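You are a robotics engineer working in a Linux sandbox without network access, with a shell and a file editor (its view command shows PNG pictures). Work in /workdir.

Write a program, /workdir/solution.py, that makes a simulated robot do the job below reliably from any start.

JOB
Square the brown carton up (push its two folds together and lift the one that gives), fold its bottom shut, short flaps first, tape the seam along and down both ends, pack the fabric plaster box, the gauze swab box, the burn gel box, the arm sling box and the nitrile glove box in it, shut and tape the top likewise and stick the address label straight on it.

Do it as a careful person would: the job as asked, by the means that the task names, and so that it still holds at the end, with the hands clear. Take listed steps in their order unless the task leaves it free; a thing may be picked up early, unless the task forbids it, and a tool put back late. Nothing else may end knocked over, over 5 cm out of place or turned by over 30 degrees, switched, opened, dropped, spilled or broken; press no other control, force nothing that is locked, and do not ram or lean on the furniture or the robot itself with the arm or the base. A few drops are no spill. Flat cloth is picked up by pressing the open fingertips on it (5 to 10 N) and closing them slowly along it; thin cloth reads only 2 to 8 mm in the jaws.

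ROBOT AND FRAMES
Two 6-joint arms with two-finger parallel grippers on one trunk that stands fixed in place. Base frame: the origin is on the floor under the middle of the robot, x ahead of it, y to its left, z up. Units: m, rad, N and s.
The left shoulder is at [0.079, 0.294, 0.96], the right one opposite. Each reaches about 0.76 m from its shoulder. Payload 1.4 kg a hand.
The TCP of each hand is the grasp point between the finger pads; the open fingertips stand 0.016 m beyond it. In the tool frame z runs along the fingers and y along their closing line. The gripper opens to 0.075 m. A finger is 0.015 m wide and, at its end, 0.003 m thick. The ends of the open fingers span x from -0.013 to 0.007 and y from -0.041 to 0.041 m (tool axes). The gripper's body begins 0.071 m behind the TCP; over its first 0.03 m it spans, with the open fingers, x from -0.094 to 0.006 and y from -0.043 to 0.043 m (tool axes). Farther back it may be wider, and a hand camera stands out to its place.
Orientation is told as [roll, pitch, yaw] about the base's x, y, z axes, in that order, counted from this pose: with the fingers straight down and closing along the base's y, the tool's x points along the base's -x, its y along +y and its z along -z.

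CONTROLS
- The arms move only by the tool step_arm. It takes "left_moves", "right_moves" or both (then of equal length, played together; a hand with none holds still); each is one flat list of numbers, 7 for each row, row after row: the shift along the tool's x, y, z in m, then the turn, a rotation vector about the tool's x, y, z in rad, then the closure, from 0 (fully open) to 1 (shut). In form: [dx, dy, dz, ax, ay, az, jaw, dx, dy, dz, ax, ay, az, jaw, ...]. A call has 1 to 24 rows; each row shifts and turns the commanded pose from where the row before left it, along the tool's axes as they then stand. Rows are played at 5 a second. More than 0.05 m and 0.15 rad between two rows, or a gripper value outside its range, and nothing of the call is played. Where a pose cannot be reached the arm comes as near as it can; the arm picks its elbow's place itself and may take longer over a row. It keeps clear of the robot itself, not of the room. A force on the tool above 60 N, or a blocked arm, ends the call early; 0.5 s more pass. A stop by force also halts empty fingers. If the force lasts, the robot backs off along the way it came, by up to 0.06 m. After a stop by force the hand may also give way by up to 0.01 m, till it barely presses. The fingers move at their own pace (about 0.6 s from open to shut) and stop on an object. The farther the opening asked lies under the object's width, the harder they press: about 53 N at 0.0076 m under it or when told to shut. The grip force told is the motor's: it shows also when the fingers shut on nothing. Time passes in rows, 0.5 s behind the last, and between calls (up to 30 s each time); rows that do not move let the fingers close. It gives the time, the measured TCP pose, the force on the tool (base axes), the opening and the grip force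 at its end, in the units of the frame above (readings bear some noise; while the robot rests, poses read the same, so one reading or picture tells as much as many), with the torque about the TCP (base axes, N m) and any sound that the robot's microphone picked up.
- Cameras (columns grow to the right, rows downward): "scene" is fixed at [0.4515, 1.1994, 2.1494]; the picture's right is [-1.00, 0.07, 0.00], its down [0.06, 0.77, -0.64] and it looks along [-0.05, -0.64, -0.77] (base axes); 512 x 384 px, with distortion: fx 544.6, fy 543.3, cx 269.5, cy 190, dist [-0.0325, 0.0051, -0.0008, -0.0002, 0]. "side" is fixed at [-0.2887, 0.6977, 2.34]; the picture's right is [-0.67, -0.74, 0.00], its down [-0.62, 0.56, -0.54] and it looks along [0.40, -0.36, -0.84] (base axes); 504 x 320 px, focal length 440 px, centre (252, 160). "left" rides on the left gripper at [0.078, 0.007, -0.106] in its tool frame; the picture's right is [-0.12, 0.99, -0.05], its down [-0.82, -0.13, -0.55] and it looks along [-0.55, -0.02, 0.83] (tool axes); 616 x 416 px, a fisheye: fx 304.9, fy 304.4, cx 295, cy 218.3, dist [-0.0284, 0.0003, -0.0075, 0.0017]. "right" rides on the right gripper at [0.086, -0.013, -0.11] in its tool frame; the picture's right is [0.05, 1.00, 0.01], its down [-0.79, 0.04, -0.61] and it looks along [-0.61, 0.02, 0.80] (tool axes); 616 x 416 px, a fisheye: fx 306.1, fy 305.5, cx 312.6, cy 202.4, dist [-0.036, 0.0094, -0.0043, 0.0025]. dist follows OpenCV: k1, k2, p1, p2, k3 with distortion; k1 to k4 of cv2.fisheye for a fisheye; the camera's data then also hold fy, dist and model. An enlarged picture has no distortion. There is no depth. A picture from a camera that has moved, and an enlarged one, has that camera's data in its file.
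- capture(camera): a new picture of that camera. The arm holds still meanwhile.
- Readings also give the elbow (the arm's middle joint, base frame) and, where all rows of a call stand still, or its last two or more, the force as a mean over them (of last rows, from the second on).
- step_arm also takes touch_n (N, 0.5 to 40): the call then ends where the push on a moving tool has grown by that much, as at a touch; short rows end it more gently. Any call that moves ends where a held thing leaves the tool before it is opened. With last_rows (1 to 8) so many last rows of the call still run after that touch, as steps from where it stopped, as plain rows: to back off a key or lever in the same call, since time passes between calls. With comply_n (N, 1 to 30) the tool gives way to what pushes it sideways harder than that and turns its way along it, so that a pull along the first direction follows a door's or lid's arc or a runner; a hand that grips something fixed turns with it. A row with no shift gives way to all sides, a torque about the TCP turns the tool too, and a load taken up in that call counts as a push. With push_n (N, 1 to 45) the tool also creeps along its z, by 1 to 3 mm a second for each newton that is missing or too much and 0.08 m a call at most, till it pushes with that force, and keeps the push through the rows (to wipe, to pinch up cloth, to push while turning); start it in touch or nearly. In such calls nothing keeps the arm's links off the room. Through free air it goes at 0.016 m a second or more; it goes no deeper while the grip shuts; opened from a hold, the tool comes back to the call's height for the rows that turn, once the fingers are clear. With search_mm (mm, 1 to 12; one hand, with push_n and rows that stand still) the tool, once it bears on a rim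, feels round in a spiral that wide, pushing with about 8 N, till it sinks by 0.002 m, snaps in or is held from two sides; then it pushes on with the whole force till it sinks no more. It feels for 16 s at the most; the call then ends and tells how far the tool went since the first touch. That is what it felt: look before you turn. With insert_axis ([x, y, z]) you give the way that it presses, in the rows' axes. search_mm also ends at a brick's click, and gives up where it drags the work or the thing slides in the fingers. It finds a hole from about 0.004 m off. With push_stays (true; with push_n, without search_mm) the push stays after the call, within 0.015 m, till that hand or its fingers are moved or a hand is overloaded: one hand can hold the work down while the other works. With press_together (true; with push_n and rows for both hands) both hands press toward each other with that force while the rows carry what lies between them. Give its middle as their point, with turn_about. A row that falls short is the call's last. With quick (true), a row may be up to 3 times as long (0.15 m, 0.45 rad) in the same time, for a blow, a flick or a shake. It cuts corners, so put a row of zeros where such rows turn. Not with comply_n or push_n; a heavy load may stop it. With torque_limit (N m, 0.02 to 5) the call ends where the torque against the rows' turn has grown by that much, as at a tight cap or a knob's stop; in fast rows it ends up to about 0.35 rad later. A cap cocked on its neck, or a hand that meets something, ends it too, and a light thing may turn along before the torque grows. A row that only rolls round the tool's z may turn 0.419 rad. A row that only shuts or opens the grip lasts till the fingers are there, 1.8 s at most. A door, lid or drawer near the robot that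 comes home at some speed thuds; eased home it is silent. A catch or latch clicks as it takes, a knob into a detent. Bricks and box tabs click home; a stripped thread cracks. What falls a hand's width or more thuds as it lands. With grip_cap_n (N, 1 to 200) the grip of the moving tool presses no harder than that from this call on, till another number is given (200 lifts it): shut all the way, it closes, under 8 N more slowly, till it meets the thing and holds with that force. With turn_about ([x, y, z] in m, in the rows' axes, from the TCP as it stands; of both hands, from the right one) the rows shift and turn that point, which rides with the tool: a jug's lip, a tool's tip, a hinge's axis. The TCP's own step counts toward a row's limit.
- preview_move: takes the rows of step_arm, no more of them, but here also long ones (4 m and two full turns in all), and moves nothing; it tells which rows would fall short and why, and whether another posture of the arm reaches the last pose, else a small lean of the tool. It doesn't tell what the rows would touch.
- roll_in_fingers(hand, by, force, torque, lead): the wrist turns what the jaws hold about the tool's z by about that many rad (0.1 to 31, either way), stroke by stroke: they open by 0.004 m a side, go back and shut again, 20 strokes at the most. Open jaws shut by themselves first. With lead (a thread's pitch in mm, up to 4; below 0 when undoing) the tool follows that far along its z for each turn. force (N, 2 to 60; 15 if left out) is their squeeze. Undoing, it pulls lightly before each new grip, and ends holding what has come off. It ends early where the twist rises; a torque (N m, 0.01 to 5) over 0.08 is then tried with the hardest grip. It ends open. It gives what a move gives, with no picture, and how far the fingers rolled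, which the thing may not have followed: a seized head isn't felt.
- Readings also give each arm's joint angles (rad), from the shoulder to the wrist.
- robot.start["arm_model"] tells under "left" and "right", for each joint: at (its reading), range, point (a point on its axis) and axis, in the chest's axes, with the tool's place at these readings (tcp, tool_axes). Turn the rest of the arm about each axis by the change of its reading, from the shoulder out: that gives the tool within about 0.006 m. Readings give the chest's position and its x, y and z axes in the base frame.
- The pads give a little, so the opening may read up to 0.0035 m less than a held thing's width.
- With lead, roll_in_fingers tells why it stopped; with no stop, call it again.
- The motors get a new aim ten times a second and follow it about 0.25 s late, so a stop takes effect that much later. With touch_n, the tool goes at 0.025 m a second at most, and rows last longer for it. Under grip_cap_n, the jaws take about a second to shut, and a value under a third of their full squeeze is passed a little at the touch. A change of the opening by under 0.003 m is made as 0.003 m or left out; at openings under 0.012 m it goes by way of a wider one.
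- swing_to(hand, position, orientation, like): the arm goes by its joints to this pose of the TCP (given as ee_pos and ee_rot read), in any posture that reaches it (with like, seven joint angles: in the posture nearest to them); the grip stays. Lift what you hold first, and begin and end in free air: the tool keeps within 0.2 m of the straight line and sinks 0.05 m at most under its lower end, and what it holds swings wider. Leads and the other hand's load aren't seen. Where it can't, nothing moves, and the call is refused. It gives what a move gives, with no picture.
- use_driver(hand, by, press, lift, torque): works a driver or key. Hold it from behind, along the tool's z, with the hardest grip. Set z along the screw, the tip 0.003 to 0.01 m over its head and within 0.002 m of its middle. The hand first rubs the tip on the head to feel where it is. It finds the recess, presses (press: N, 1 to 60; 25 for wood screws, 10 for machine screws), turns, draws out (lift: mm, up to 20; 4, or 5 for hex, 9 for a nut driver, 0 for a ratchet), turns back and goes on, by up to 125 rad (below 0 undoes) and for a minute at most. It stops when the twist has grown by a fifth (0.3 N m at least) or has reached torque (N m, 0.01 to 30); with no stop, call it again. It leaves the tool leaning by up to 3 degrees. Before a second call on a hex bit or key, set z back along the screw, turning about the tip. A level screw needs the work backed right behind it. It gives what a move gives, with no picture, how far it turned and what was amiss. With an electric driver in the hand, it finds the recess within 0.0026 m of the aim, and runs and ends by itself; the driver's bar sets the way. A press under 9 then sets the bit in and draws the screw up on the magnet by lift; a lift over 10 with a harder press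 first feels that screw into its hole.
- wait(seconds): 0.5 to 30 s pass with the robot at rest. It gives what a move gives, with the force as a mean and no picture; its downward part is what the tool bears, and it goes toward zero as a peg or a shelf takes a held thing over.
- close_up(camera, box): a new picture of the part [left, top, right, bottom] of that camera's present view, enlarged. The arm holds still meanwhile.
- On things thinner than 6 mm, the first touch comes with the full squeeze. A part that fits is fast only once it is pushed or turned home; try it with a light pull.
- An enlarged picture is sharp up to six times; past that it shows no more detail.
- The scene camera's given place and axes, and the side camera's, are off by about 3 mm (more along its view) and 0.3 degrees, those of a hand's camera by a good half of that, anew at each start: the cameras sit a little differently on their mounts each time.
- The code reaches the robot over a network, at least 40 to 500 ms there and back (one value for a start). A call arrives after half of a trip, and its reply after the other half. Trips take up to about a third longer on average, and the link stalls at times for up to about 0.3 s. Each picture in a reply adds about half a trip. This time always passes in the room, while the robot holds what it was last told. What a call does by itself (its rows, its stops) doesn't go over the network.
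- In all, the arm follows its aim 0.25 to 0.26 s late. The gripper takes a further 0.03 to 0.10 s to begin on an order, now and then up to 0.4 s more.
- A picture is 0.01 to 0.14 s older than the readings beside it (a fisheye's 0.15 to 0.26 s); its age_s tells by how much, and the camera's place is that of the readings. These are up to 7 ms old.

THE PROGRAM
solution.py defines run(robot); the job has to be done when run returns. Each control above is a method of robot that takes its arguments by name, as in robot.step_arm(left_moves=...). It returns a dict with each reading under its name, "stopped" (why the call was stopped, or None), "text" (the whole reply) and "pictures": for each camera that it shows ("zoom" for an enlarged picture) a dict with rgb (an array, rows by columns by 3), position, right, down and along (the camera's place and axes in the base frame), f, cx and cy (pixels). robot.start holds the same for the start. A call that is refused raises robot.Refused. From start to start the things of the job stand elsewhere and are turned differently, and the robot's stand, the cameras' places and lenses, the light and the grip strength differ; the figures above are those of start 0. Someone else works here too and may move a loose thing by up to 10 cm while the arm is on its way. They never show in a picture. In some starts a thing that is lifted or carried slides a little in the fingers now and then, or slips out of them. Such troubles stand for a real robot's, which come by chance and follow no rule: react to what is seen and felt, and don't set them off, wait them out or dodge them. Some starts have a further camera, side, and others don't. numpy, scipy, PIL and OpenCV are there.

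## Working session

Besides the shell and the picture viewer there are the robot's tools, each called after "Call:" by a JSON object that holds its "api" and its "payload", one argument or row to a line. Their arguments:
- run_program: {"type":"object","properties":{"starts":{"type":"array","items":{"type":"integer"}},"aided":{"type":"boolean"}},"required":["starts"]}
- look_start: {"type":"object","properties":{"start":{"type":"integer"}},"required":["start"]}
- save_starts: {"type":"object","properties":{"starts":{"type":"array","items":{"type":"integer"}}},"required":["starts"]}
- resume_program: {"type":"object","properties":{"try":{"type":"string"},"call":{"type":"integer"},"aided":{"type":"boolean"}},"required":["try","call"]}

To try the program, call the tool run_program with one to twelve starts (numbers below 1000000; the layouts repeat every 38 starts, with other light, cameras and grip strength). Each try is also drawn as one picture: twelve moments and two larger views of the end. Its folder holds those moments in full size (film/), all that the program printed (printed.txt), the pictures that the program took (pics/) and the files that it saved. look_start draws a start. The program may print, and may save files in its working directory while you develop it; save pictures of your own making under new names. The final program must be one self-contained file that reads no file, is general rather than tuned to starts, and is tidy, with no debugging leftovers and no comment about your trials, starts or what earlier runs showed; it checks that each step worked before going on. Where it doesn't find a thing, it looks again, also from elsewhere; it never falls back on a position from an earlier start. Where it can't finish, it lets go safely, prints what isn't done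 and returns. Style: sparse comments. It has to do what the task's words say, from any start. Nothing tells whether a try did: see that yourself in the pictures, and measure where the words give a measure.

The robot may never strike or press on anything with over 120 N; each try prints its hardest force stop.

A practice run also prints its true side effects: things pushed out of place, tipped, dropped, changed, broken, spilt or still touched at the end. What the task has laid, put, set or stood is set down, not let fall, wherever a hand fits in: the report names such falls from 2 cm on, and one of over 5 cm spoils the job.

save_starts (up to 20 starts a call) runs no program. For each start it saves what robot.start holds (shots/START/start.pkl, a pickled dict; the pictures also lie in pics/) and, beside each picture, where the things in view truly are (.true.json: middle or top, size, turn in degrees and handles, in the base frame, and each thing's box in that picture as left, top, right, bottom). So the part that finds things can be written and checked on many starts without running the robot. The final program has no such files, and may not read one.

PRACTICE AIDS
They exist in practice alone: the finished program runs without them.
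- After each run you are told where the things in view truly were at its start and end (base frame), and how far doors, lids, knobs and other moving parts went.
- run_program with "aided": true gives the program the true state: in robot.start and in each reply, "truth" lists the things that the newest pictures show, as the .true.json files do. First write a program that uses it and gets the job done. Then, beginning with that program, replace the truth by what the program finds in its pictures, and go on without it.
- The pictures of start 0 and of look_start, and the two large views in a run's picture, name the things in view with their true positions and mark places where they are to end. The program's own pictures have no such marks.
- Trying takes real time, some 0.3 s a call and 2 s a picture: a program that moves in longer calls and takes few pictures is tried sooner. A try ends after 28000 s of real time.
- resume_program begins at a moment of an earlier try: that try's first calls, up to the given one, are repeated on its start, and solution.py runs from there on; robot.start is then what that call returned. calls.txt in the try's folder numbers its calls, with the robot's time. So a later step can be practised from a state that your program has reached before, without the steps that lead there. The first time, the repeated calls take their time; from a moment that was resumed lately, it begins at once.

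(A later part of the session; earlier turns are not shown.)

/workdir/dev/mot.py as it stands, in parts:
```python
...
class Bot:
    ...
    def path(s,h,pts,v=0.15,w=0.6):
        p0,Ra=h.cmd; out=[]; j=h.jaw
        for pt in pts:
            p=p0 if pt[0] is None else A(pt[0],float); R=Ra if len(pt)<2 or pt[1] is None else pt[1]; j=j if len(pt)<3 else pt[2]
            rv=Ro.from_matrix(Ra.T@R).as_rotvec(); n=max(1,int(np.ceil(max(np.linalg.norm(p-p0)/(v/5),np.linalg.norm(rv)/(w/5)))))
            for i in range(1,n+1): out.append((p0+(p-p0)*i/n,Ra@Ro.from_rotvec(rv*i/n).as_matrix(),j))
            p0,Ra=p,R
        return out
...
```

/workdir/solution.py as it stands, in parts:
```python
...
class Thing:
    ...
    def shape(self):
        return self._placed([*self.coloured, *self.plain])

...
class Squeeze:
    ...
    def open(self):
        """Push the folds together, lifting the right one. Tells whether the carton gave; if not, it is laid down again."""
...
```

Call:
{"api": "run_program", "payload": {
  "starts": [593,595,598,600,602,604,608,618,627,637]
}}

```text
start 593: the program ran to its end; ended at 2329 s after 1229 calls; force stops 0; side effects: none; picture: runs/162_start593/film.png
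truly, at the start (base frame, m): brown carton middle [0.382, 0.077, 0.739], turned -76.0 degrees; fabric plaster box middle [0.336, 0.285, 0.75], turned -122.0 degrees; brown carton inside top [0.338, 0.066, 0.815], turned -76.0 degrees; gauze swab box middle [0.668, -0.347, 0.755], turned 32.0 degrees; burn gel box middle [0.296, 0.414, 0.752], turned -166.0 degrees; arm sling box middle [0.399, 0.373, 0.752], turned -89.0 degrees; nitrile glove box middle [0.437, -0.415, 0.753], turned -80.0 degrees; address label middle [0.498, 0.399, 0.812], turned -96.0 degrees; brown carton back bottom flap middle [0.333, -0.09, 0.748], turned to 0.0 degrees (shut 90.0, open 0.0); brown carton front bottom flap middle [0.296, 0.055, 0.739], turned to 0.0 degrees (shut 90.0, open 0.0); brown carton left bottom flap middle [0.291, 0.09, 0.745], turned to 0.0 degrees (shut 90.0, open 0.0); brown carton back wall middle [0.419, -0.068, 0.748], turned to 178.0 degrees (shut 90.0, open 0.0); brown carton left wall middle [0.373, 0.111, 0.745], turned to 2.0 degrees (shut 90.0, open 0.0); brown carton left top flap middle [0.455, 0.132, 0.745], turned to 0.0 degrees (shut 90.0, open 0.0); brown carton front top flap middle [0.468, 0.099, 0.739], turned to 0.0 degrees (shut 90.0, open 0.0); brown carton back top flap middle [0.505, -0.046, 0.748], turned to 0.0 degrees (shut 90.0, open 0.0)
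truly, at the end (base frame, m): brown carton middle [0.455, 0.034, 0.789], turned -68.0 degrees; brown carton inside top [0.383, 0.005, 0.745], turned -68.0 degrees; arm sling box middle [0.417, 0.02, 0.794], turned 115.0 degrees; address label middle [0.351, -0.012, 0.842], turned -158.0 degrees
truly, parts that move: brown carton back bottom flap turns from 90 (shut) to 0 (open) degrees: 0 at the start, -15.9 to 90.4 on the way, 90 at the end; brown carton front bottom flap turns from 90 (shut) to 0 (open) degrees: 0 at the start, 0 to 90.3 on the way, 90 at the end; brown carton left bottom flap turns from 90 (shut) to 0 (open) degrees: 0 at the start, 0 to 149.5 on the way, 89.7 at the end; brown carton back wall turns from 90 (shut) to 0 (open) degrees: 178 at the start, 45 to 178 on the way, 92.6 at the end; brown carton left wall turns from 90 (shut) to 0 (open) degrees: 2 at the start, 2 to 135 on the way, 87.4 at the end; brown carton left top flap turns from 90 (shut) to 0 (open) degrees: 0 at the start, 0 to 135.2 on the way, 89.8 at the end; brown carton front top flap turns from 90 (shut) to 0 (open) degrees: 0 at the start, -1.8 to 90.3 on the way, 90.1 at the end; brown carton back top flap turns from 90 (shut) to 0 (open) degrees: 0 at the start, -6.6 to 90.3 on the way, 90.1 at the end
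trouble: the arm sling box is no longer where it was
The job is done.

start 595: the program ran to its end; ended at 1799 s after 1123 calls; force stops 0; side effects: none; picture: runs/162_start595/film.png
truly, at the start (base frame, m): brown carton middle [0.427, 0.103, 0.739], turned -83.0 degrees; fabric plaster box middle [0.303, 0.231, 0.75], turned -151.0 degrees; brown carton inside top [0.382, 0.098, 0.816], turned -83.0 degrees; gauze swab box middle [0.392, 0.371, 0.756], turned -161.0 degrees; burn gel box middle [0.655, -0.318, 0.752], turned -142.0 degrees; arm sling box middle [0.257, 0.327, 0.752], turned -75.0 degrees; nitrile glove box middle [0.562, -0.409, 0.753], turned 4.0 degrees; address label middle [0.516, 0.403, 0.812], turned -56.0 degrees; brown carton back bottom flap middle [0.356, -0.056, 0.748], turned to 0.0 degrees (shut 90.0, open 0.0); brown carton left bottom flap middle [0.338, 0.128, 0.745], turned to 0.0 degrees (shut 90.0, open 0.0); brown carton front bottom flap middle [0.338, 0.093, 0.739], turned to 0.0 degrees (shut 90.0, open 0.0); brown carton left wall middle [0.423, 0.138, 0.745], turned to 2.0 degrees (shut 90.0, open 0.0); brown carton back wall middle [0.444, -0.046, 0.748], turned to 178.0 degrees (shut 90.0, open 0.0); brown carton left top flap middle [0.507, 0.148, 0.745], turned to 0.0 degrees (shut 90.0, open 0.0); brown carton back top flap middle [0.532, -0.035, 0.748], turned to 0.0 degrees (shut 90.0, open 0.0); brown carton front top flap middle [0.515, 0.114, 0.739], turned to 0.0 degrees (shut 90.0, open 0.0)
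truly, at the end (base frame, m): brown carton middle [0.517, 0.051, 0.79], turned -66.0 degrees; fabric plaster box middle [0.445, -0.048, 0.757], turned -65.0 degrees; brown carton inside top [0.447, 0.02, 0.745], turned -66.0 degrees; gauze swab box middle [0.486, 0.038, 0.793], turned -59.0 degrees; burn gel box middle [0.44, -0.034, 0.784], turned -68.0 degrees; arm sling box middle [0.504, -0.02, 0.759], turned 124.0 degrees; nitrile glove box middle [0.462, 0.079, 0.76], turned 108.0 degrees; address label middle [0.411, 0.002, 0.842], turned -156.0 degrees
truly, parts that move: brown carton back bottom flap turns from 90 (shut) to 0 (open) degrees: 0 at the start, -12.8 to 90.3 on the way, 90 at the end; brown carton left bottom flap turns from 90 (shut) to 0 (open) degrees: 0 at the start, 0 to 149.5 on the way, 89.7 at the end; brown carton front bottom flap turns from 90 (shut) to 0 (open) degrees: 0 at the start, 0 to 90.3 on the way, 90 at the end; brown carton left wall turns from 90 (shut) to 0 (open) degrees: 2 at the start, 2 to 135 on the way, 88.3 at the end; brown carton back wall turns from 90 (shut) to 0 (open) degrees: 178 at the start, 45 to 178 on the way, 91.7 at the end; brown carton left top flap turns from 90 (shut) to 0 (open) degrees: 0 at the start, 0 to 139.3 on the way, 89.9 at the end; brown carton back top flap turns from 90 (shut) to 0 (open) degrees: 0 at the start, -7 to 90.3 on the way, 90.2 at the end; brown carton front top flap turns from 90 (shut) to 0 (open) degrees: 0 at the start, -1 to 90.3 on the way, 90.2 at the end
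The job is done.

start 598: the program ran to its end; ended at 1715 s after 1093 calls; force stops 0; side effects: none; picture: runs/162_start598/film.png
truly, at the start (base frame, m): brown carton middle [0.436, -0.022, 0.746], turned -102.0 degrees; fabric plaster box middle [0.361, 0.235, 0.757], turned 24.0 degrees; brown carton inside top [0.392, -0.013, 0.823], turned -102.0 degrees; gauze swab box middle [0.469, 0.2, 0.763], turned -37.0 degrees; burn gel box middle [0.441, -0.578, 0.759], turned 6.0 degrees; arm sling box middle [0.514, 0.274, 0.759], turned -77.0 degrees; nitrile glove box middle [0.218, -0.527, 0.76], turned -171.0 degrees; address label middle [0.611, 0.191, 0.82], turned -102.0 degrees; red tape gun middle [0.396, -0.362, 0.774], turned -20.0 degrees; brown carton right bottom flap middle [0.314, -0.185, 0.749], turned to -0.0 degrees (shut 90.0, open 0.0); brown carton right wall middle [0.397, -0.203, 0.749], turned to 2.0 degrees (shut 90.0, open 0.0); brown carton back bottom flap middle [0.317, -0.15, 0.756], turned to 0.0 degrees (shut 90.0, open 0.0); brown carton back wall middle [0.404, -0.169, 0.756], turned to 178.0 degrees (shut 90.0, open 0.0); brown carton back top flap middle [0.491, -0.187, 0.756], turned to 0.0 degrees (shut 90.0, open 0.0)
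truly, at the end (base frame, m): brown carton middle [0.459, -0.098, 0.797], turned -56.0 degrees; fabric plaster box middle [0.391, -0.078, 0.764], turned 114.0 degrees; brown carton inside top [0.396, -0.141, 0.753], turned -56.0 degrees; gauze swab box middle [0.43, -0.112, 0.797], turned 133.0 degrees; burn gel box middle [0.461, -0.16, 0.766], turned 133.0 degrees; arm sling box middle [0.387, -0.21, 0.766], turned 132.0 degrees; nitrile glove box middle [0.424, -0.182, 0.779], turned -47.0 degrees; address label middle [0.361, -0.163, 0.85], turned -146.0 degrees; red tape gun middle [0.396, -0.364, 0.774], turned -18.0 degrees; brown carton back wall middle [0.332, -0.183, 0.797], turned to 89.9 degrees (shut 90.0, open 0.0); brown carton back top flap middle [0.363, -0.162, 0.848], turned to 90.2 degrees (shut 90.0, open 0.0); brown carton right top flap middle [0.437, -0.202, 0.844], turned to 89.9 degrees (shut 90.0, open 0.0); brown carton right wall middle [0.458, -0.234, 0.797], turned to 90.1 degrees (shut 90.0, open 0.0)
truly, parts that move: brown carton right bottom flap turns from 90 (shut) to 0 (open) degrees: -0 at the start, -0 to 142.6 on the way, 89.9 at the end; brown carton right wall turns from 90 (shut) to 0 (open) degrees: 2 at the start, 2 to 135 on the way, 90.1 at the end; brown carton back bottom flap turns from 90 (shut) to 0 (open) degrees: 0 at the start, -12.9 to 90.3 on the way, 90 at the end; brown carton back wall turns from 90 (shut) to 0 (open) degrees: 178 at the start, 45 to 178 on the way, 89.9 at the end; brown carton back top flap turns from 90 (shut) to 0 (open) degrees: 0 at the start, -6.8 to 90.3 on the way, 90.2 at the end; brown carton front bottom flap turns from 90 (shut) to 0 (open) degrees: 0 at the start, 0 to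 90.3 on the way, 90 at the end; brown carton left bottom flap turns from 90 (shut) to 0 (open) degrees: 0 at the start, 0 to 142.7 on the way, 89.7 at the end; brown carton left wall turns from 90 (shut) to 0 (open) degrees: 2 at the start, 2 to 135 on the way, 90.1 at the end
The job is done.

start 600: the program ran to its end; ended at 1801 s after 1132 calls; force stops 0; side effects: none; picture: runs/162_start600/film.png
truly, at the start (base frame, m): brown carton middle [0.361, -0.005, 0.746], turned -88.0 degrees; fabric plaster box middle [0.604, -0.515, 0.756], turned -148.0 degrees; brown carton inside top [0.317, -0.007, 0.823], turned -88.0 degrees; gauze swab box middle [0.336, 0.217, 0.762], turned -99.0 degrees; burn gel box middle [0.359, 0.325, 0.758], turned -162.0 degrees; arm sling box middle [0.453, 0.254, 0.758], turned -43.0 degrees; nitrile glove box middle [0.254, -0.473, 0.759], turned 69.0 degrees; address label middle [0.66, 0.171, 0.819], turned -98.0 degrees; brown carton left wall middle [0.36, 0.03, 0.753], turned to 2.0 degrees (shut 90.0, open 0.0); brown carton left top flap middle [0.445, 0.033, 0.753], turned to 0.0 degrees (shut 90.0, open 0.0); red tape gun middle [0.393, -0.344, 0.773], turned -47.0 degrees; brown carton left bottom flap middle [0.275, 0.028, 0.753], turned to 0.0 degrees (shut 90.0, open 0.0); brown carton front top flap middle [0.45, -0.002, 0.746], turned to 0.0 degrees (shut 90.0, open 0.0); brown carton front bottom flap middle [0.273, -0.008, 0.746], turned to 0.0 degrees (shut 90.0, open 0.0); brown carton right bottom flap middle [0.282, -0.192, 0.748], turned to -0.0 degrees (shut 90.0, open 0.0); label feeder middle [0.695, 0.166, 0.781], turned -98.0 degrees
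truly, at the end (base frame, m): brown carton middle [0.458, -0.079, 0.796], turned -55.0 degrees; fabric plaster box middle [0.397, -0.061, 0.763], turned -55.0 degrees; brown carton inside top [0.395, -0.124, 0.751], turned -55.0 degrees; gauze swab box middle [0.461, -0.14, 0.771], turned -47.0 degrees; burn gel box middle [0.401, -0.178, 0.794], turned -63.0 degrees; arm sling box middle [0.401, -0.178, 0.765], turned 125.0 degrees; nitrile glove box middle [0.423, -0.091, 0.796], turned 131.0 degrees; address label middle [0.366, -0.149, 0.849], turned -145.0 degrees; red tape gun middle [0.407, -0.371, 0.773], turned -46.0 degrees; brown carton back wall middle [0.335, -0.172, 0.796], turned to 91.8 degrees (shut 90.0, open 0.0); brown carton back top flap middle [0.366, -0.15, 0.847], turned to 90.2 degrees (shut 90.0, open 0.0); brown carton right top flap middle [0.438, -0.186, 0.843], turned to 89.9 degrees (shut 90.0, open 0.0)
truly, parts that move: brown carton left wall turns from 90 (shut) to 0 (open) degrees: 2 at the start, 2 to 135 on the way, 88.2 at the end; brown carton left top flap turns from 90 (shut) to 0 (open) degrees: 0 at the start, 0 to 117.4 on the way, 89.9 at the end; brown carton left bottom flap turns from 90 (shut) to 0 (open) degrees: 0 at the start, 0 to 149.7 on the way, 89.7 at the end; brown carton front top flap turns from 90 (shut) to 0 (open) degrees: 0 at the start, -1.3 to 90.3 on the way, 90.1 at the end; brown carton front bottom flap turns from 90 (shut) to 0 (open) degrees: 0 at the start, 0 to 90.3 on the way, 90 at the end; brown carton right bottom flap turns from 90 (shut) to 0 (open) degrees: -0 at the start, -0.1 to 153.6 on the way, 89.7 at the end; brown carton right wall turns from 90 (shut) to 0 (open) degrees: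 2 at the start, 2 to 135 on the way, 88.2 at the end; brown carton back bottom flap turns from 90 (shut) to 0 (open) degrees: 0.1 at the start, -32.7 to 90.4 on the way, 90 at the end
trouble: the carton is no longer where it was
The job is done.

start 602: the program ran to its end; ended at 1717 s after 1100 calls; force stops 0; side effects: arm sling box was let fall 2 cm into its place; picture: runs/162_start602/film.png
truly, at the start (base frame, m): fabric plaster box middle [0.321, 0.238, 0.746], turned 151.0 degrees; brown carton inside top [0.4, 0.008, 0.812], turned -91.0 degrees; gauze swab box middle [0.421, 0.144, 0.752], turned -178.0 degrees; burn gel box middle [0.509, -0.506, 0.748], turned -30.0 degrees; arm sling box middle [0.437, 0.343, 0.748], turned -160.0 degrees; nitrile glove box middle [0.317, -0.474, 0.749], turned 75.0 degrees; address label middle [0.573, 0.251, 0.809], turned -91.0 degrees; brown carton left bottom flap middle [0.36, 0.043, 0.742], turned to 0.0 degrees (shut 90.0, open 0.0); brown carton front bottom flap middle [0.356, 0.008, 0.736], turned to 0.0 degrees (shut 90.0, open 0.0); brown carton left wall middle [0.445, 0.042, 0.742], turned to 2.0 degrees (shut 90.0, open 0.0); red tape gun middle [0.462, -0.334, 0.763], turned -16.0 degrees; brown carton left top flap middle [0.53, 0.042, 0.742], turned to 0.0 degrees (shut 90.0, open 0.0); brown carton front top flap middle [0.533, 0.006, 0.736], turned to 0.0 degrees (shut 90.0, open 0.0); brown carton back bottom flap middle [0.354, -0.142, 0.745], turned to 0.0 degrees (shut 90.0, open 0.0); brown carton back wall middle [0.443, -0.143, 0.745], turned to 178.0 degrees (shut 90.0, open 0.0); label feeder middle [0.608, 0.251, 0.771], turned -91.0 degrees
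truly, at the end (base frame, m): brown carton middle [0.499, -0.038, 0.786], turned -44.0 degrees; fabric plaster box middle [0.463, -0.15, 0.781], turned -53.0 degrees; brown carton inside top [0.445, -0.093, 0.742], turned -44.0 degrees; gauze swab box middle [0.512, -0.102, 0.759], turned -46.0 degrees; burn gel box middle [0.437, -0.029, 0.755], turned 126.0 degrees; arm sling box middle [0.463, -0.15, 0.755], turned -44.0 degrees; nitrile glove box middle [0.472, -0.065, 0.789], turned 142.0 degrees; address label middle [0.423, -0.122, 0.839], turned -134.0 degrees; red tape gun middle [0.463, -0.335, 0.763], turned -15.0 degrees
truly, parts that move: brown carton left bottom flap turns from 90 (shut) to 0 (open) degrees: 0 at the start, 0 to 132.2 on the way, 89.7 at the end; brown carton front bottom flap turns from 90 (shut) to 0 (open) degrees: 0 at the start, 0 to 90.3 on the way, 90 at the end; brown carton left wall turns from 90 (shut) to 0 (open) degrees: 2 at the start, 2 to 135 on the way, 87.7 at the end; brown carton left top flap turns from 90 (shut) to 0 (open) degrees: 0 at the start, 0 to 146 on the way, 89.9 at the end; brown carton front top flap turns from 90 (shut) to 0 (open) degrees: 0 at the start, -1.5 to 90.3 on the way, 90.2 at the end; brown carton back bottom flap turns from 90 (shut) to 0 (open) degrees: 0 at the start, -17.1 to 90.3 on the way, 90 at the end; brown carton back wall turns from 90 (shut) to 0 (open) degrees: 178 at the start, 45 to 178 on the way, 92.3 at the end; brown carton right bottom flap turns from 90 (shut) to 0 (open) degrees: -0 at the start, -0 to 136.3 on the way, 89.7 at the end
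trouble: the gauze swab box is no longer where it was
The job is done.

start 604: the program ran to its end; ended at 2394 s after 1347 calls; force stops 0; side effects: none; picture: runs/162_start604/film.png
truly, at the start (base frame, m): brown carton middle [0.406, 0.084, 0.736], turned -85.0 degrees; fabric plaster box middle [0.75, -0.346, 0.746], turned -9.0 degrees; brown carton inside top [0.362, 0.079, 0.812], turned -85.0 degrees; gauze swab box middle [0.455, -0.437, 0.751], turned -19.0 degrees; burn gel box middle [0.454, 0.268, 0.747], turned 48.0 degrees; arm sling box middle [0.394, 0.366, 0.747], turned 168.0 degrees; nitrile glove box middle [0.284, 0.417, 0.748], turned 6.0 degrees; address label middle [0.515, 0.399, 0.808], turned -84.0 degrees; red tape gun middle [0.507, -0.239, 0.762], turned -32.0 degrees; brown carton right bottom flap middle [0.339, -0.109, 0.738], turned to -0.0 degrees (shut 90.0, open 0.0); brown carton back bottom flap middle [0.332, -0.074, 0.744], turned to 0.0 degrees (shut 90.0, open 0.0); label feeder middle [0.55, 0.402, 0.771], turned -84.0 degrees; brown carton back wall middle [0.42, -0.066, 0.744], turned to 178.0 degrees (shut 90.0, open 0.0); brown carton right top flap middle [0.508, -0.093, 0.738], turned to -0.0 degrees (shut 90.0, open 0.0)
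truly, at the end (base frame, m): brown carton middle [0.494, 0.03, 0.786], turned -40.0 degrees; address label middle [0.419, -0.061, 0.838], turned -130.0 degrees
truly, parts that move: brown carton right bottom flap turns from 90 (shut) to 0 (open) degrees: -0 at the start, -0 to 126.9 on the way, 89.7 at the end; brown carton back bottom flap turns from 90 (shut) to 0 (open) degrees: 0 at the start, -16.4 to 90.3 on the way, 90 at the end; brown carton back wall turns from 90 (shut) to 0 (open) degrees: 178 at the start, 45 to 178 on the way, 91.8 at the end; brown carton right top flap turns from 90 (shut) to 0 (open) degrees: -0 at the start, -0 to 121.2 on the way, 89.9 at the end; brown carton left wall turns from 90 (shut) to 0 (open) degrees: 2 at the start, 2 to 135 on the way, 88.2 at the end; brown carton left bottom flap turns from 90 (shut) to 0 (open) degrees: 0 at the start, 0 to 147.7 on the way, 89.7 at the end; brown carton left top flap turns from 90 (shut) to 0 (open) degrees: 0 at the start, 0 to 135.3 on the way, 89.9 at the end; brown carton front bottom flap turns from 90 (shut) to 0 (open) degrees: 0 at the start, -2 to 90.3 on the way, 90 at the end
trouble: there is no room to tape the carton
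trouble: there is no room to tape the carton
trouble: there is no room to tape the carton
trouble: there is no room to tape the carton
trouble: there is no room to tape the carton
trouble: there is no room to tape the carton
The job is done.

start 608: the program ran to its end; ended at 2209 s after 1259 calls; force stops 0; side effects: none; picture: runs/162_start608/film.png
truly, at the start (base frame, m): brown carton middle [0.415, 0.091, 0.74], turned -69.0 degrees; fabric plaster box middle [0.446, 0.379, 0.75], turned -99.0 degrees; brown carton inside top [0.373, 0.075, 0.817], turned -69.0 degrees; gauze swab box middle [0.354, 0.388, 0.756], turned 35.0 degrees; burn gel box middle [0.478, -0.474, 0.752], turned 118.0 degrees; arm sling box middle [0.714, -0.365, 0.752], turned 98.0 degrees; nitrile glove box middle [0.36, 0.313, 0.753], turned -158.0 degrees; address label middle [0.546, 0.411, 0.813], turned -58.0 degrees; brown carton back bottom flap middle [0.386, -0.081, 0.748], turned to 0.0 degrees (shut 90.0, open 0.0); brown carton front bottom flap middle [0.332, 0.059, 0.74], turned to 0.0 degrees (shut 90.0, open 0.0); brown carton left bottom flap middle [0.323, 0.093, 0.747], turned to 0.0 degrees (shut 90.0, open 0.0); brown carton back wall middle [0.469, -0.049, 0.748], turned to 178.0 degrees (shut 90.0, open 0.0); brown carton left wall middle [0.402, 0.124, 0.747], turned to 2.0 degrees (shut 90.0, open 0.0); brown carton back top flap middle [0.552, -0.016, 0.748], turned to 0.0 degrees (shut 90.0, open 0.0); brown carton front top flap middle [0.498, 0.123, 0.74], turned to 0.0 degrees (shut 90.0, open 0.0); brown carton left top flap middle [0.481, 0.155, 0.747], turned to 0.0 degrees (shut 90.0, open 0.0)
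truly, at the end (base frame, m): brown carton middle [0.482, 0.178, 0.79], turned -60.0 degrees; gauze swab box middle [0.448, 0.162, 0.792], turned 112.0 degrees; burn gel box middle [0.413, 0.084, 0.784], turned -69.0 degrees; nitrile glove box middle [0.478, 0.116, 0.76], turned -60.0 degrees; address label middle [0.382, 0.117, 0.843], turned -151.0 degrees; brown carton left wall middle [0.36, 0.237, 0.79], turned to 89.8 degrees (shut 90.0, open 0.0); brown carton left top flap middle [0.379, 0.204, 0.837], turned to 89.9 degrees (shut 90.0, open 0.0)
truly, parts that move: brown carton back bottom flap turns from 90 (shut) to 0 (open) degrees: 0 at the start, -12.6 to 90.3 on the way, 90 at the end; brown carton front bottom flap turns from 90 (shut) to 0 (open) degrees: 0 at the start, 0 to 90.3 on the way, 90 at the end; brown carton left bottom flap turns from 90 (shut) to 0 (open) degrees: 0 at the start, 0 to 135.5 on the way, 89.7 at the end; brown carton back wall turns from 90 (shut) to 0 (open) degrees: 178 at the start, 45 to 178 on the way, 90.2 at the end; brown carton left wall turns from 90 (shut) to 0 (open) degrees: 2 at the start, 2 to 135 on the way, 89.8 at the end; brown carton back top flap turns from 90 (shut) to 0 (open) degrees: 0 at the start, -6.5 to 90.3 on the way, 90.2 at the end; brown carton front top flap turns from 90 (shut) to 0 (open) degrees: 0 at the start, -0.1 to 90.3 on the way, 90.1 at the end; brown carton left top flap turns from 90 (shut) to 0 (open) degrees: 0 at the start, 0 to 145.6 on the way, 89.9 at the end
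trouble: the fabric plaster box is no longer where it was
The job is done.

start 618: the program ran to its end; ended at 2287 s after 1371 calls; force stops 0; side effects: nitrile glove box was let fall 2 cm into its place; picture: runs/162_start618/film.png
truly, at the start (base frame, m): brown carton middle [0.481, 0.203, 0.746], turned -79.0 degrees; fabric plaster box middle [0.456, 0.537, 0.757], turned -111.0 degrees; brown carton inside top [0.437, 0.194, 0.823], turned -79.0 degrees; gauze swab box middle [0.34, 0.413, 0.763], turned -79.0 degrees; burn gel box middle [0.731, -0.268, 0.759], turned -37.0 degrees; arm sling box middle [0.548, 0.401, 0.759], turned -46.0 degrees; nitrile glove box middle [0.517, -0.263, 0.76], turned 75.0 degrees; address label middle [0.578, 0.542, 0.819], turned -71.0 degrees; brown carton back bottom flap middle [0.423, 0.039, 0.755], turned to 0.0 degrees (shut 90.0, open 0.0); brown carton front bottom flap middle [0.394, 0.186, 0.746], turned to 0.0 degrees (shut 90.0, open 0.0); brown carton back wall middle [0.51, 0.056, 0.755], turned to 178.0 degrees (shut 90.0, open 0.0); brown carton left bottom flap middle [0.391, 0.221, 0.753], turned to 0.0 degrees (shut 90.0, open 0.0); brown carton left wall middle [0.474, 0.237, 0.753], turned to 2.0 degrees (shut 90.0, open 0.0); brown carton back top flap middle [0.597, 0.073, 0.755], turned to 0.0 degrees (shut 90.0, open 0.0); red tape gun middle [0.596, -0.101, 0.773], turned 11.0 degrees; brown carton front top flap middle [0.568, 0.22, 0.746], turned to 0.0 degrees (shut 90.0, open 0.0)
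truly, at the end (base frame, m): brown carton middle [0.549, 0.202, 0.797], turned -47.0 degrees; fabric plaster box middle [0.507, 0.089, 0.764], turned -58.0 degrees; brown carton inside top [0.492, 0.149, 0.752], turned -47.0 degrees; gauze swab box middle [0.562, 0.138, 0.77], turned 141.0 degrees; burn gel box middle [0.504, 0.099, 0.792], turned 133.0 degrees; arm sling box middle [0.522, 0.18, 0.802], turned 141.0 degrees; nitrile glove box middle [0.478, 0.217, 0.767], turned 125.0 degrees; address label middle [0.47, 0.127, 0.849], turned -137.0 degrees; brown carton left wall middle [0.418, 0.229, 0.797], turned to 87.6 degrees (shut 90.0, open 0.0); brown carton left top flap middle [0.445, 0.202, 0.844], turned to 89.9 degrees (shut 90.0, open 0.0)
truly, parts that move: brown carton back bottom flap turns from 90 (shut) to 0 (open) degrees: 0 at the start, -8.7 to 90.3 on the way, 90 at the end; brown carton front bottom flap turns from 90 (shut) to 0 (open) degrees: 0 at the start, -6 to 90.3 on the way, 90 at the end; brown carton back wall turns from 90 (shut) to 0 (open) degrees: 178 at the start, 52.5 to 178 on the way, 92.4 at the end; brown carton left bottom flap turns from 90 (shut) to 0 (open) degrees: 0 at the start, 0 to 145.6 on the way, 89.7 at the end; brown carton left wall turns from 90 (shut) to 0 (open) degrees: 2 at the start, 2 to 127.5 on the way, 87.6 at the end; brown carton back top flap turns from 90 (shut) to 0 (open) degrees: 0 at the start, -4.5 to 90.3 on the way, 90.2 at the end; brown carton front top flap turns from 90 (shut) to 0 (open) degrees: 0 at the start, -0.8 to 90.3 on the way, 90.2 at the end; brown carton left top flap turns from 90 (shut) to 0 (open) degrees: 0 at the start, 0 to 110.7 on the way, 89.9 at the end
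trouble: the nitrile glove box was not gripped
The job is done.

start 627: the program ran to its end; ended at 1868 s after 1180 calls; force stops 0; side effects: none; picture: runs/162_start627/film.png
truly, at the start (base frame, m): brown carton middle [0.376, -0.001, 0.743], turned -98.0 degrees; fabric plaster box middle [0.458, 0.245, 0.754], turned -146.0 degrees; brown carton inside top [0.332, 0.005, 0.819], turned -98.0 degrees; gauze swab box middle [0.356, 0.166, 0.76], turned -32.0 degrees; burn gel box middle [0.407, -0.564, 0.756], turned 115.0 degrees; arm sling box middle [0.353, 0.29, 0.756], turned -57.0 degrees; nitrile glove box middle [0.184, -0.506, 0.757], turned 165.0 degrees; address label middle [0.574, 0.154, 0.816], turned -75.0 degrees; red tape gun middle [0.339, -0.373, 0.77], turned 1.0 degrees; brown carton right bottom flap middle [0.266, -0.173, 0.745], turned to -0.0 degrees (shut 90.0, open 0.0); brown carton right wall middle [0.35, -0.185, 0.745], turned to 2.0 degrees (shut 90.0, open 0.0); brown carton right top flap middle [0.434, -0.196, 0.745], turned to -0.0 degrees (shut 90.0, open 0.0); brown carton back bottom flap middle [0.267, -0.137, 0.752], turned to 0.0 degrees (shut 90.0, open 0.0); brown carton back wall middle [0.355, -0.15, 0.752], turned to 178.0 degrees (shut 90.0, open 0.0); brown carton back top flap middle [0.443, -0.162, 0.752], turned to 0.0 degrees (shut 90.0, open 0.0)
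truly, at the end (base frame, m): brown carton middle [0.416, -0.071, 0.793], turned -61.0 degrees; address label middle [0.379, -0.095, 0.846], turned -151.0 degrees; red tape gun middle [0.34, -0.37, 0.77], turned 1.0 degrees; brown carton right top flap middle [0.385, -0.176, 0.84], turned to 89.8 degrees (shut 90.0, open 0.0); brown carton back wall middle [0.284, -0.151, 0.793], turned to 92.0 degrees (shut 90.0, open 0.0); brown carton back top flap middle [0.318, -0.132, 0.844], turned to 90.1 degrees (shut 90.0, open 0.0); brown carton right wall middle [0.405, -0.209, 0.793], turned to 88.0 degrees (shut 90.0, open 0.0)
truly, parts that move: brown carton right bottom flap turns from 90 (shut) to 0 (open) degrees: -0 at the start, -0 to 152 on the way, 89.7 at the end; brown carton right wall turns from 90 (shut) to 0 (open) degrees: 2 at the start, 2 to 92.9 on the way, 88 at the end; brown carton right top flap turns from 90 (shut) to 0 (open) degrees: -0 at the start, -0 to 117.9 on the way, 89.8 at the end; brown carton back bottom flap turns from 90 (shut) to 0 (open) degrees: 0 at the start, -26.3 to 90.4 on the way, 90 at the end; brown carton back wall turns from 90 (shut) to 0 (open) degrees: 178 at the start, 45 to 178 on the way, 92 at the end; brown carton back top flap turns from 90 (shut) to 0 (open) degrees: 0 at the start, -17.1 to 90.3 on the way, 90.1 at the end; brown carton front bottom flap turns from 90 (shut) to 0 (open) degrees: 0 at the start, 0 to 90.3 on the way, 90 at the end; brown carton left bottom flap turns from 90 (shut) to 0 (open) degrees: 0 at the start, 0 to 146.4 on the way, 89.7 at the end
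trouble: the tape gun has slipped out of the fingers
The job is done.

start 637: the program ran to its end; ended at 2063 s after 1276 calls; force stops 0; side effects: none; picture: runs/162_start637/film.png
truly, at the start (base frame, m): brown carton middle [0.449, 0.21, 0.734], turned -76.0 degrees; fabric plaster box middle [0.286, 0.416, 0.745], turned -41.0 degrees; brown carton inside top [0.406, 0.199, 0.81], turned -76.0 degrees; gauze swab box middle [0.723, -0.242, 0.751], turned 139.0 degrees; burn gel box middle [0.344, 0.506, 0.747], turned -7.0 degrees; arm sling box middle [0.463, -0.291, 0.747], turned -99.0 degrees; nitrile glove box middle [0.435, 0.386, 0.748], turned -13.0 degrees; address label middle [0.513, 0.478, 0.807], turned -76.0 degrees; brown carton back bottom flap middle [0.399, 0.043, 0.743], turned to 0.0 degrees (shut 90.0, open 0.0); brown carton front bottom flap middle [0.363, 0.188, 0.734], turned to 0.0 degrees (shut 90.0, open 0.0); brown carton left bottom flap middle [0.358, 0.223, 0.74], turned to 0.0 degrees (shut 90.0, open 0.0); brown carton back wall middle [0.485, 0.064, 0.743], turned to 178.0 degrees (shut 90.0, open 0.0); brown carton left wall middle [0.441, 0.244, 0.74], turned to 2.0 degrees (shut 90.0, open 0.0); brown carton back top flap middle [0.571, 0.086, 0.743], turned to 0.0 degrees (shut 90.0, open 0.0); red tape gun middle [0.554, -0.133, 0.761], turned 18.0 degrees; brown carton front top flap middle [0.535, 0.231, 0.734], turned to 0.0 degrees (shut 90.0, open 0.0)
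truly, at the end (base frame, m): brown carton middle [0.553, 0.121, 0.784], turned -70.0 degrees; fabric plaster box middle [0.516, 0.103, 0.787], turned 119.0 degrees; brown carton inside top [0.481, 0.095, 0.74], turned -70.0 degrees; gauze swab box middle [0.505, 0.159, 0.759], turned -76.0 degrees; burn gel box middle [0.468, 0.04, 0.784], turned 104.0 degrees; arm sling box middle [0.466, 0.048, 0.754], turned -74.0 degrees; nitrile glove box middle [0.533, 0.066, 0.755], turned 109.0 degrees; address label middle [0.444, 0.081, 0.837], turned -160.0 degrees; label feeder middle [0.546, 0.486, 0.769], turned -76.0 degrees
truly, parts that move: brown carton back bottom flap turns from 90 (shut) to 0 (open) degrees: 0 at the start, -12.9 to 90.3 on the way, 90 at the end; brown carton front bottom flap turns from 90 (shut) to 0 (open) degrees: 0 at the start, 0 to 90.3 on the way, 90 at the end; brown carton left bottom flap turns from 90 (shut) to 0 (open) degrees: 0 at the start, 0 to 147.9 on the way, 89.7 at the end; brown carton back wall turns from 90 (shut) to 0 (open) degrees: 178 at the start, 45 to 178 on the way, 89.8 at the end; brown carton left wall turns from 90 (shut) to 0 (open) degrees: 2 at the start, 2 to 135 on the way, 90.2 at the end; brown carton back top flap turns from 90 (shut) to 0 (open) degrees: 0 at the start, -6.6 to 90.3 on the way, 90.1 at the end; brown carton front top flap turns from 90 (shut) to 0 (open) degrees: 0 at the start, -0.5 to 90.3 on the way, 90.1 at the end; brown carton left top flap turns from 90 (shut) to 0 (open) degrees: 0 at the start, 0 to 111.6 on the way, 89.8 at the end
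The job is done.
```

```bash
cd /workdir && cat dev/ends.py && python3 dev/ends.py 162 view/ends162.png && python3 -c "
from PIL import Image; print(Image.open('view/ends162.png').size)"; cmp solution.py dev/final_v5.py.txt && echo same; ls runs/162_start627 runs/162_start627/film
```

```text
# ends.py RUN out [starts]: for each try of a run, the enlarged pictures after each taping and at the end (works on final runs too)
import sys,glob,re,json,cv2,numpy as np,os
rows=[]; W,H=250,188
def brown(f):
    im=np.log(cv2.resize(cv2.imread(f),(60,45),interpolation=cv2.INTER_AREA)+8.)[10:35,15:45]; return np.mean((im[...,2]-im[...,0]>.35)&(im[...,2]-im[...,1]<.4))
for d in sorted(glob.glob('/workdir/runs/%s_start*'%sys.argv[1])):
    s=d.split('start')[-1]
    if len(sys.argv)>3 and s not in sys.argv[3:]: continue
    names=[l.split()[3] for l in open(d+'/calls.txt') if l.strip()[:1].isdigit()]
    pics=[f for _,f in sorted((int(os.path.basename(f).split('_')[0]),f) for f in glob.glob(d+'/pics/*zoom.png'))]
    marks=[];run=k=0;waited=False
    for n in names:
        waited|=n=='wait'
        if n=='close_up':
            if run>=62 and waited: marks.append(k)
            run=0;k+=1
        else: run+=1
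    fs=[max(pics[k:k+9],key=brown) for k in (marks[:1]+marks[-1:])]+[max(pics[-11:],key=lambda f:brown(f)*(json.load(open(f[:-3]+'json'))['f']<5000))]
    row=[cv2.resize((255*(cv2.imread(f)/255.)**.75).astype(np.uint8),(W,H),interpolation=cv2.INTER_AREA) for f in fs]
    row+=[np.zeros((H,W,3),np.uint8)]*(3-len(row)); cv2.putText(row[0],'%s (%d)'%(s,len(marks)),(2,13),0,.5,(0,255,255),1); rows.append(np.hstack(row))
rows+=[0*rows[0]]*(len(rows)%2)
cv2.imwrite(sys.argv[2],np.vstack([np.hstack(rows[i:i+2]) for i in range(0,len(rows),2)]))
(1500, 940)
same
runs/162_start627:
calls.txt
film
film.png
pics
printed.txt
solution.py

runs/162_start627/film:
00_0s.png
01_41s.png
02_110s.png
03_177s.png
04_285s.png
05_450s.png
06_626s.png
07_872s.png
08_1095s.png
09_1353s.png
10_1586s.png
11_1868s.png
```

View /workdir/view/ends162.png

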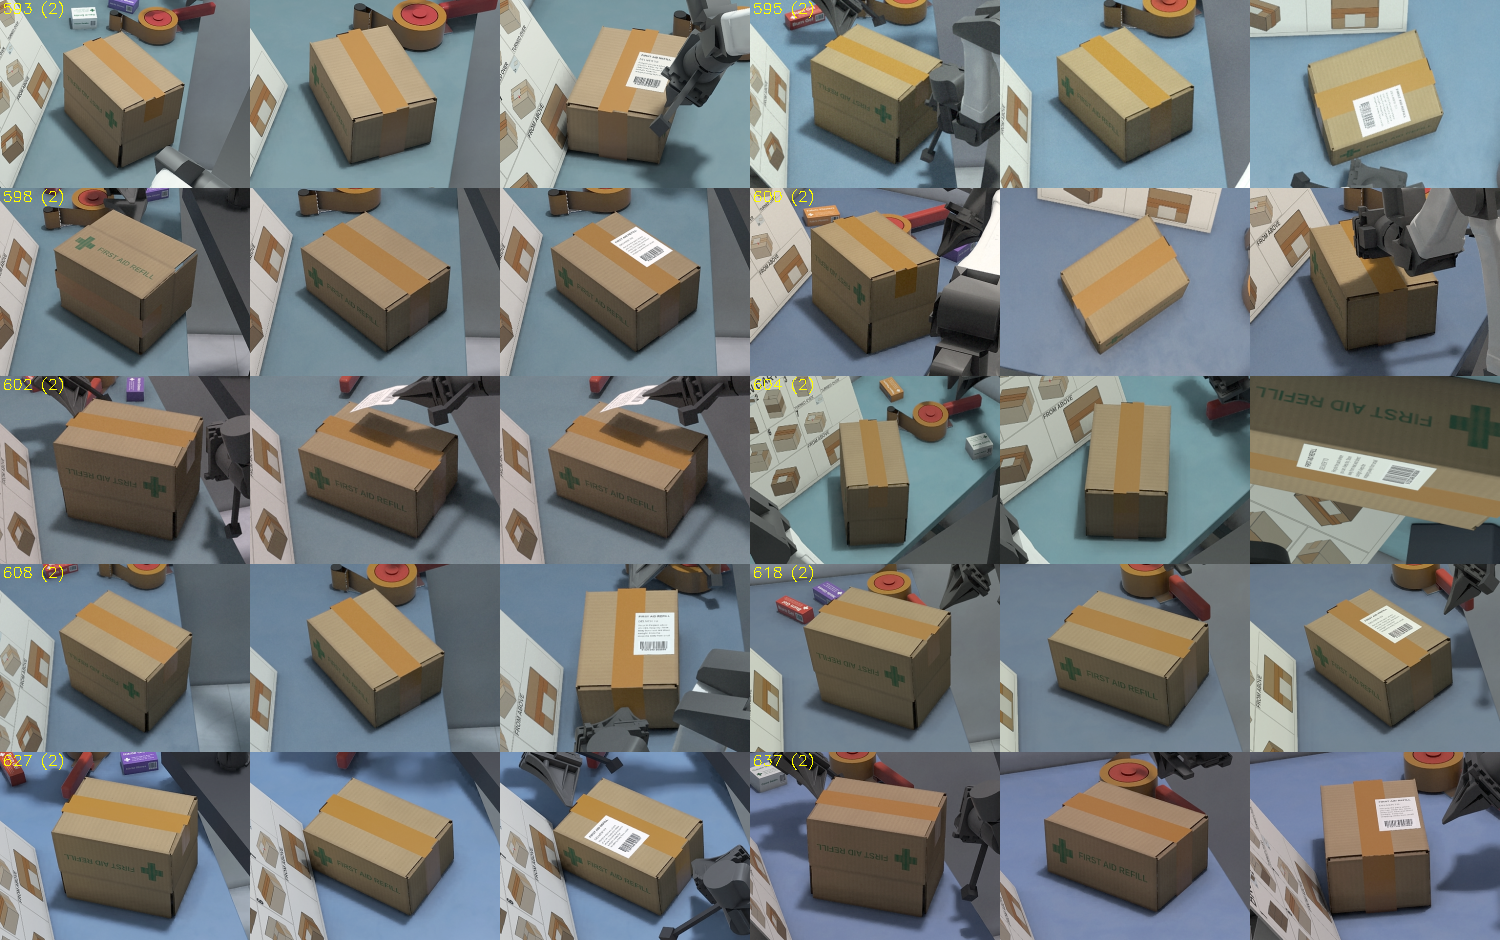

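View /workdir/runs/162_start627/film.png

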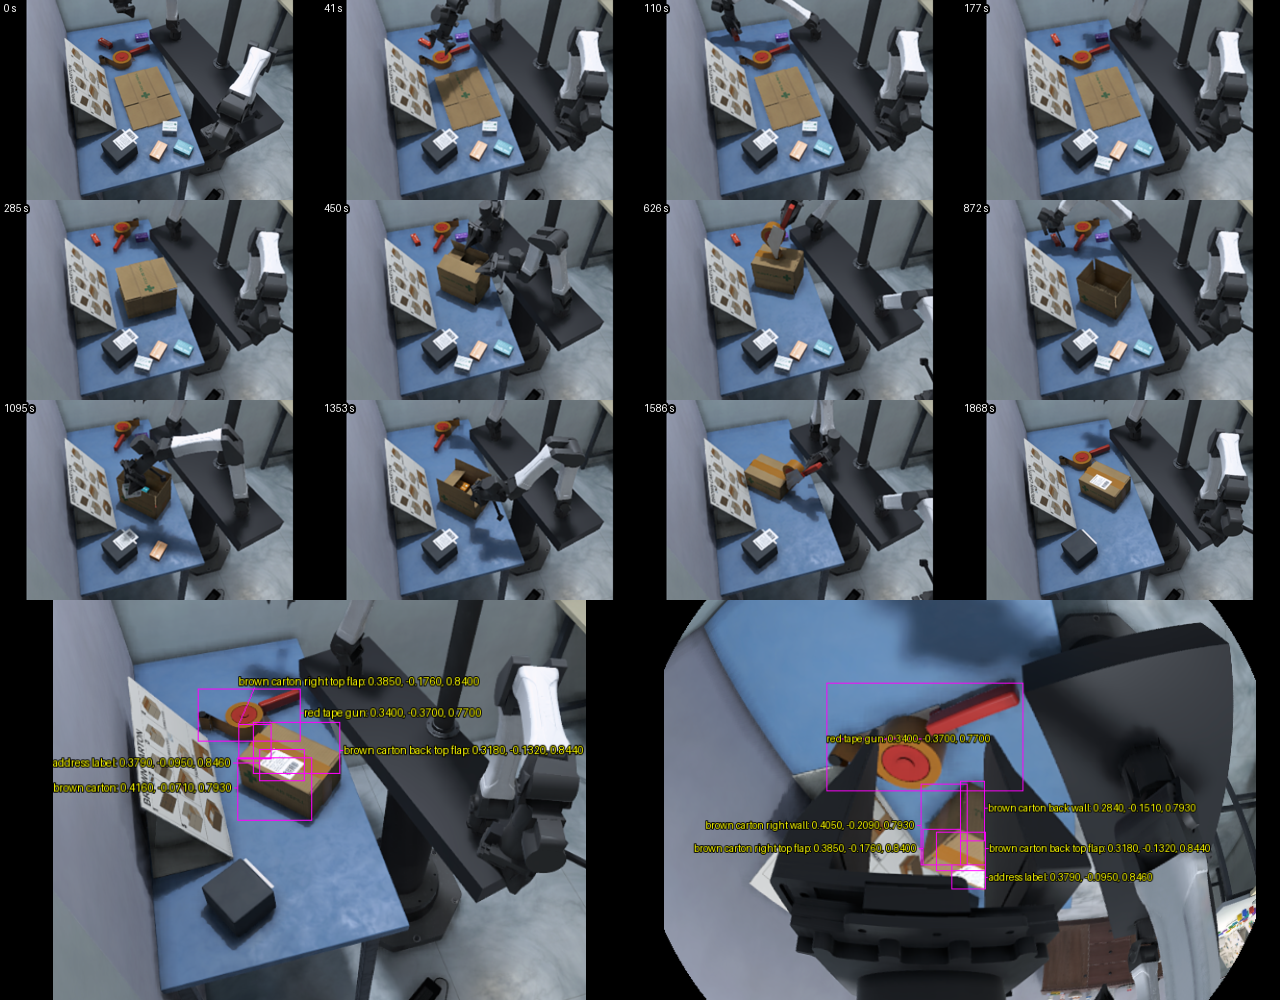

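```bash
cd /workdir && python3 - <<'E'
import glob,cv2,numpy as np,os
t=[]
for d in sorted(glob.glob('runs/162_start*')):
    f=sorted(glob.glob(d+'/film/11_*.png'))[0]
    im=cv2.imread(f); h,w=im.shape[:2]
    im=cv2.resize(im,(480,int(480*h/w)),interpolation=cv2.INTER_AREA)[:360]
    im=np.vstack([im,np.zeros((360-im.shape[0],480,3),np.uint8)])
    cv2.putText(im,d[-3:],(4,18),0,.6,(0,255,255),2); t.append(im)
d='runs/162_start598'
names=[l.split()[3] for l in open(d+'/calls.txt') if l.strip()[:1].isdigit()]
pics=[f for _,f in sorted((int(os.path.basename(f).split('_')[0]),f) for f in glob.glob(d+'/pics/*zoom.png'))]
marks=[];run=k=0;waited=False
for n in names:
    waited|=n=='wait'
    if n=='close_up':
        if run>=62 and waited: marks.append(k)
        run=0;k+=1
    else: run+=1
fs=pics[marks[0]:marks[0]+8]
small=[cv2.resize((255*(cv2.imread(f)/255.)**.7).astype(np.uint8),(240,180),interpolation=cv2.INTER_AREA) for f in fs]
for j in (0,4): t.append(np.vstack([np.hstack(small[j:j+2]),np.hstack(small[j+2:j+4])]))
cv2.imwrite('view/last162.png',np.vstack([np.hstack(t[i:i+4]) for i in (0,4,8)]))
E
grep -n -i -E "left the|slip|thud|crack" runs/162_start*/calls.txt | cut -c1-220 | head -20
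grep -n -E "open\(|pickle|np\.load|imread|imwrite|truth|DEBUG" solution.py | head; grep -n -i -E "#.*(start [0-9]|run [0-9]|trial|earlier run)" solution.py | head; grep -c "print(" solution.py; grep -n "print(" solution.py
```

```text
2006:    def open(self):
2048:    if squeeze.open():
3
3171:            print("trouble:", trouble)
3187:        print("The job is done.")
3189:        print("Stopped, because %s. Not done: %s." % (trouble, ", ".join(dict.fromkeys(undone))))
```

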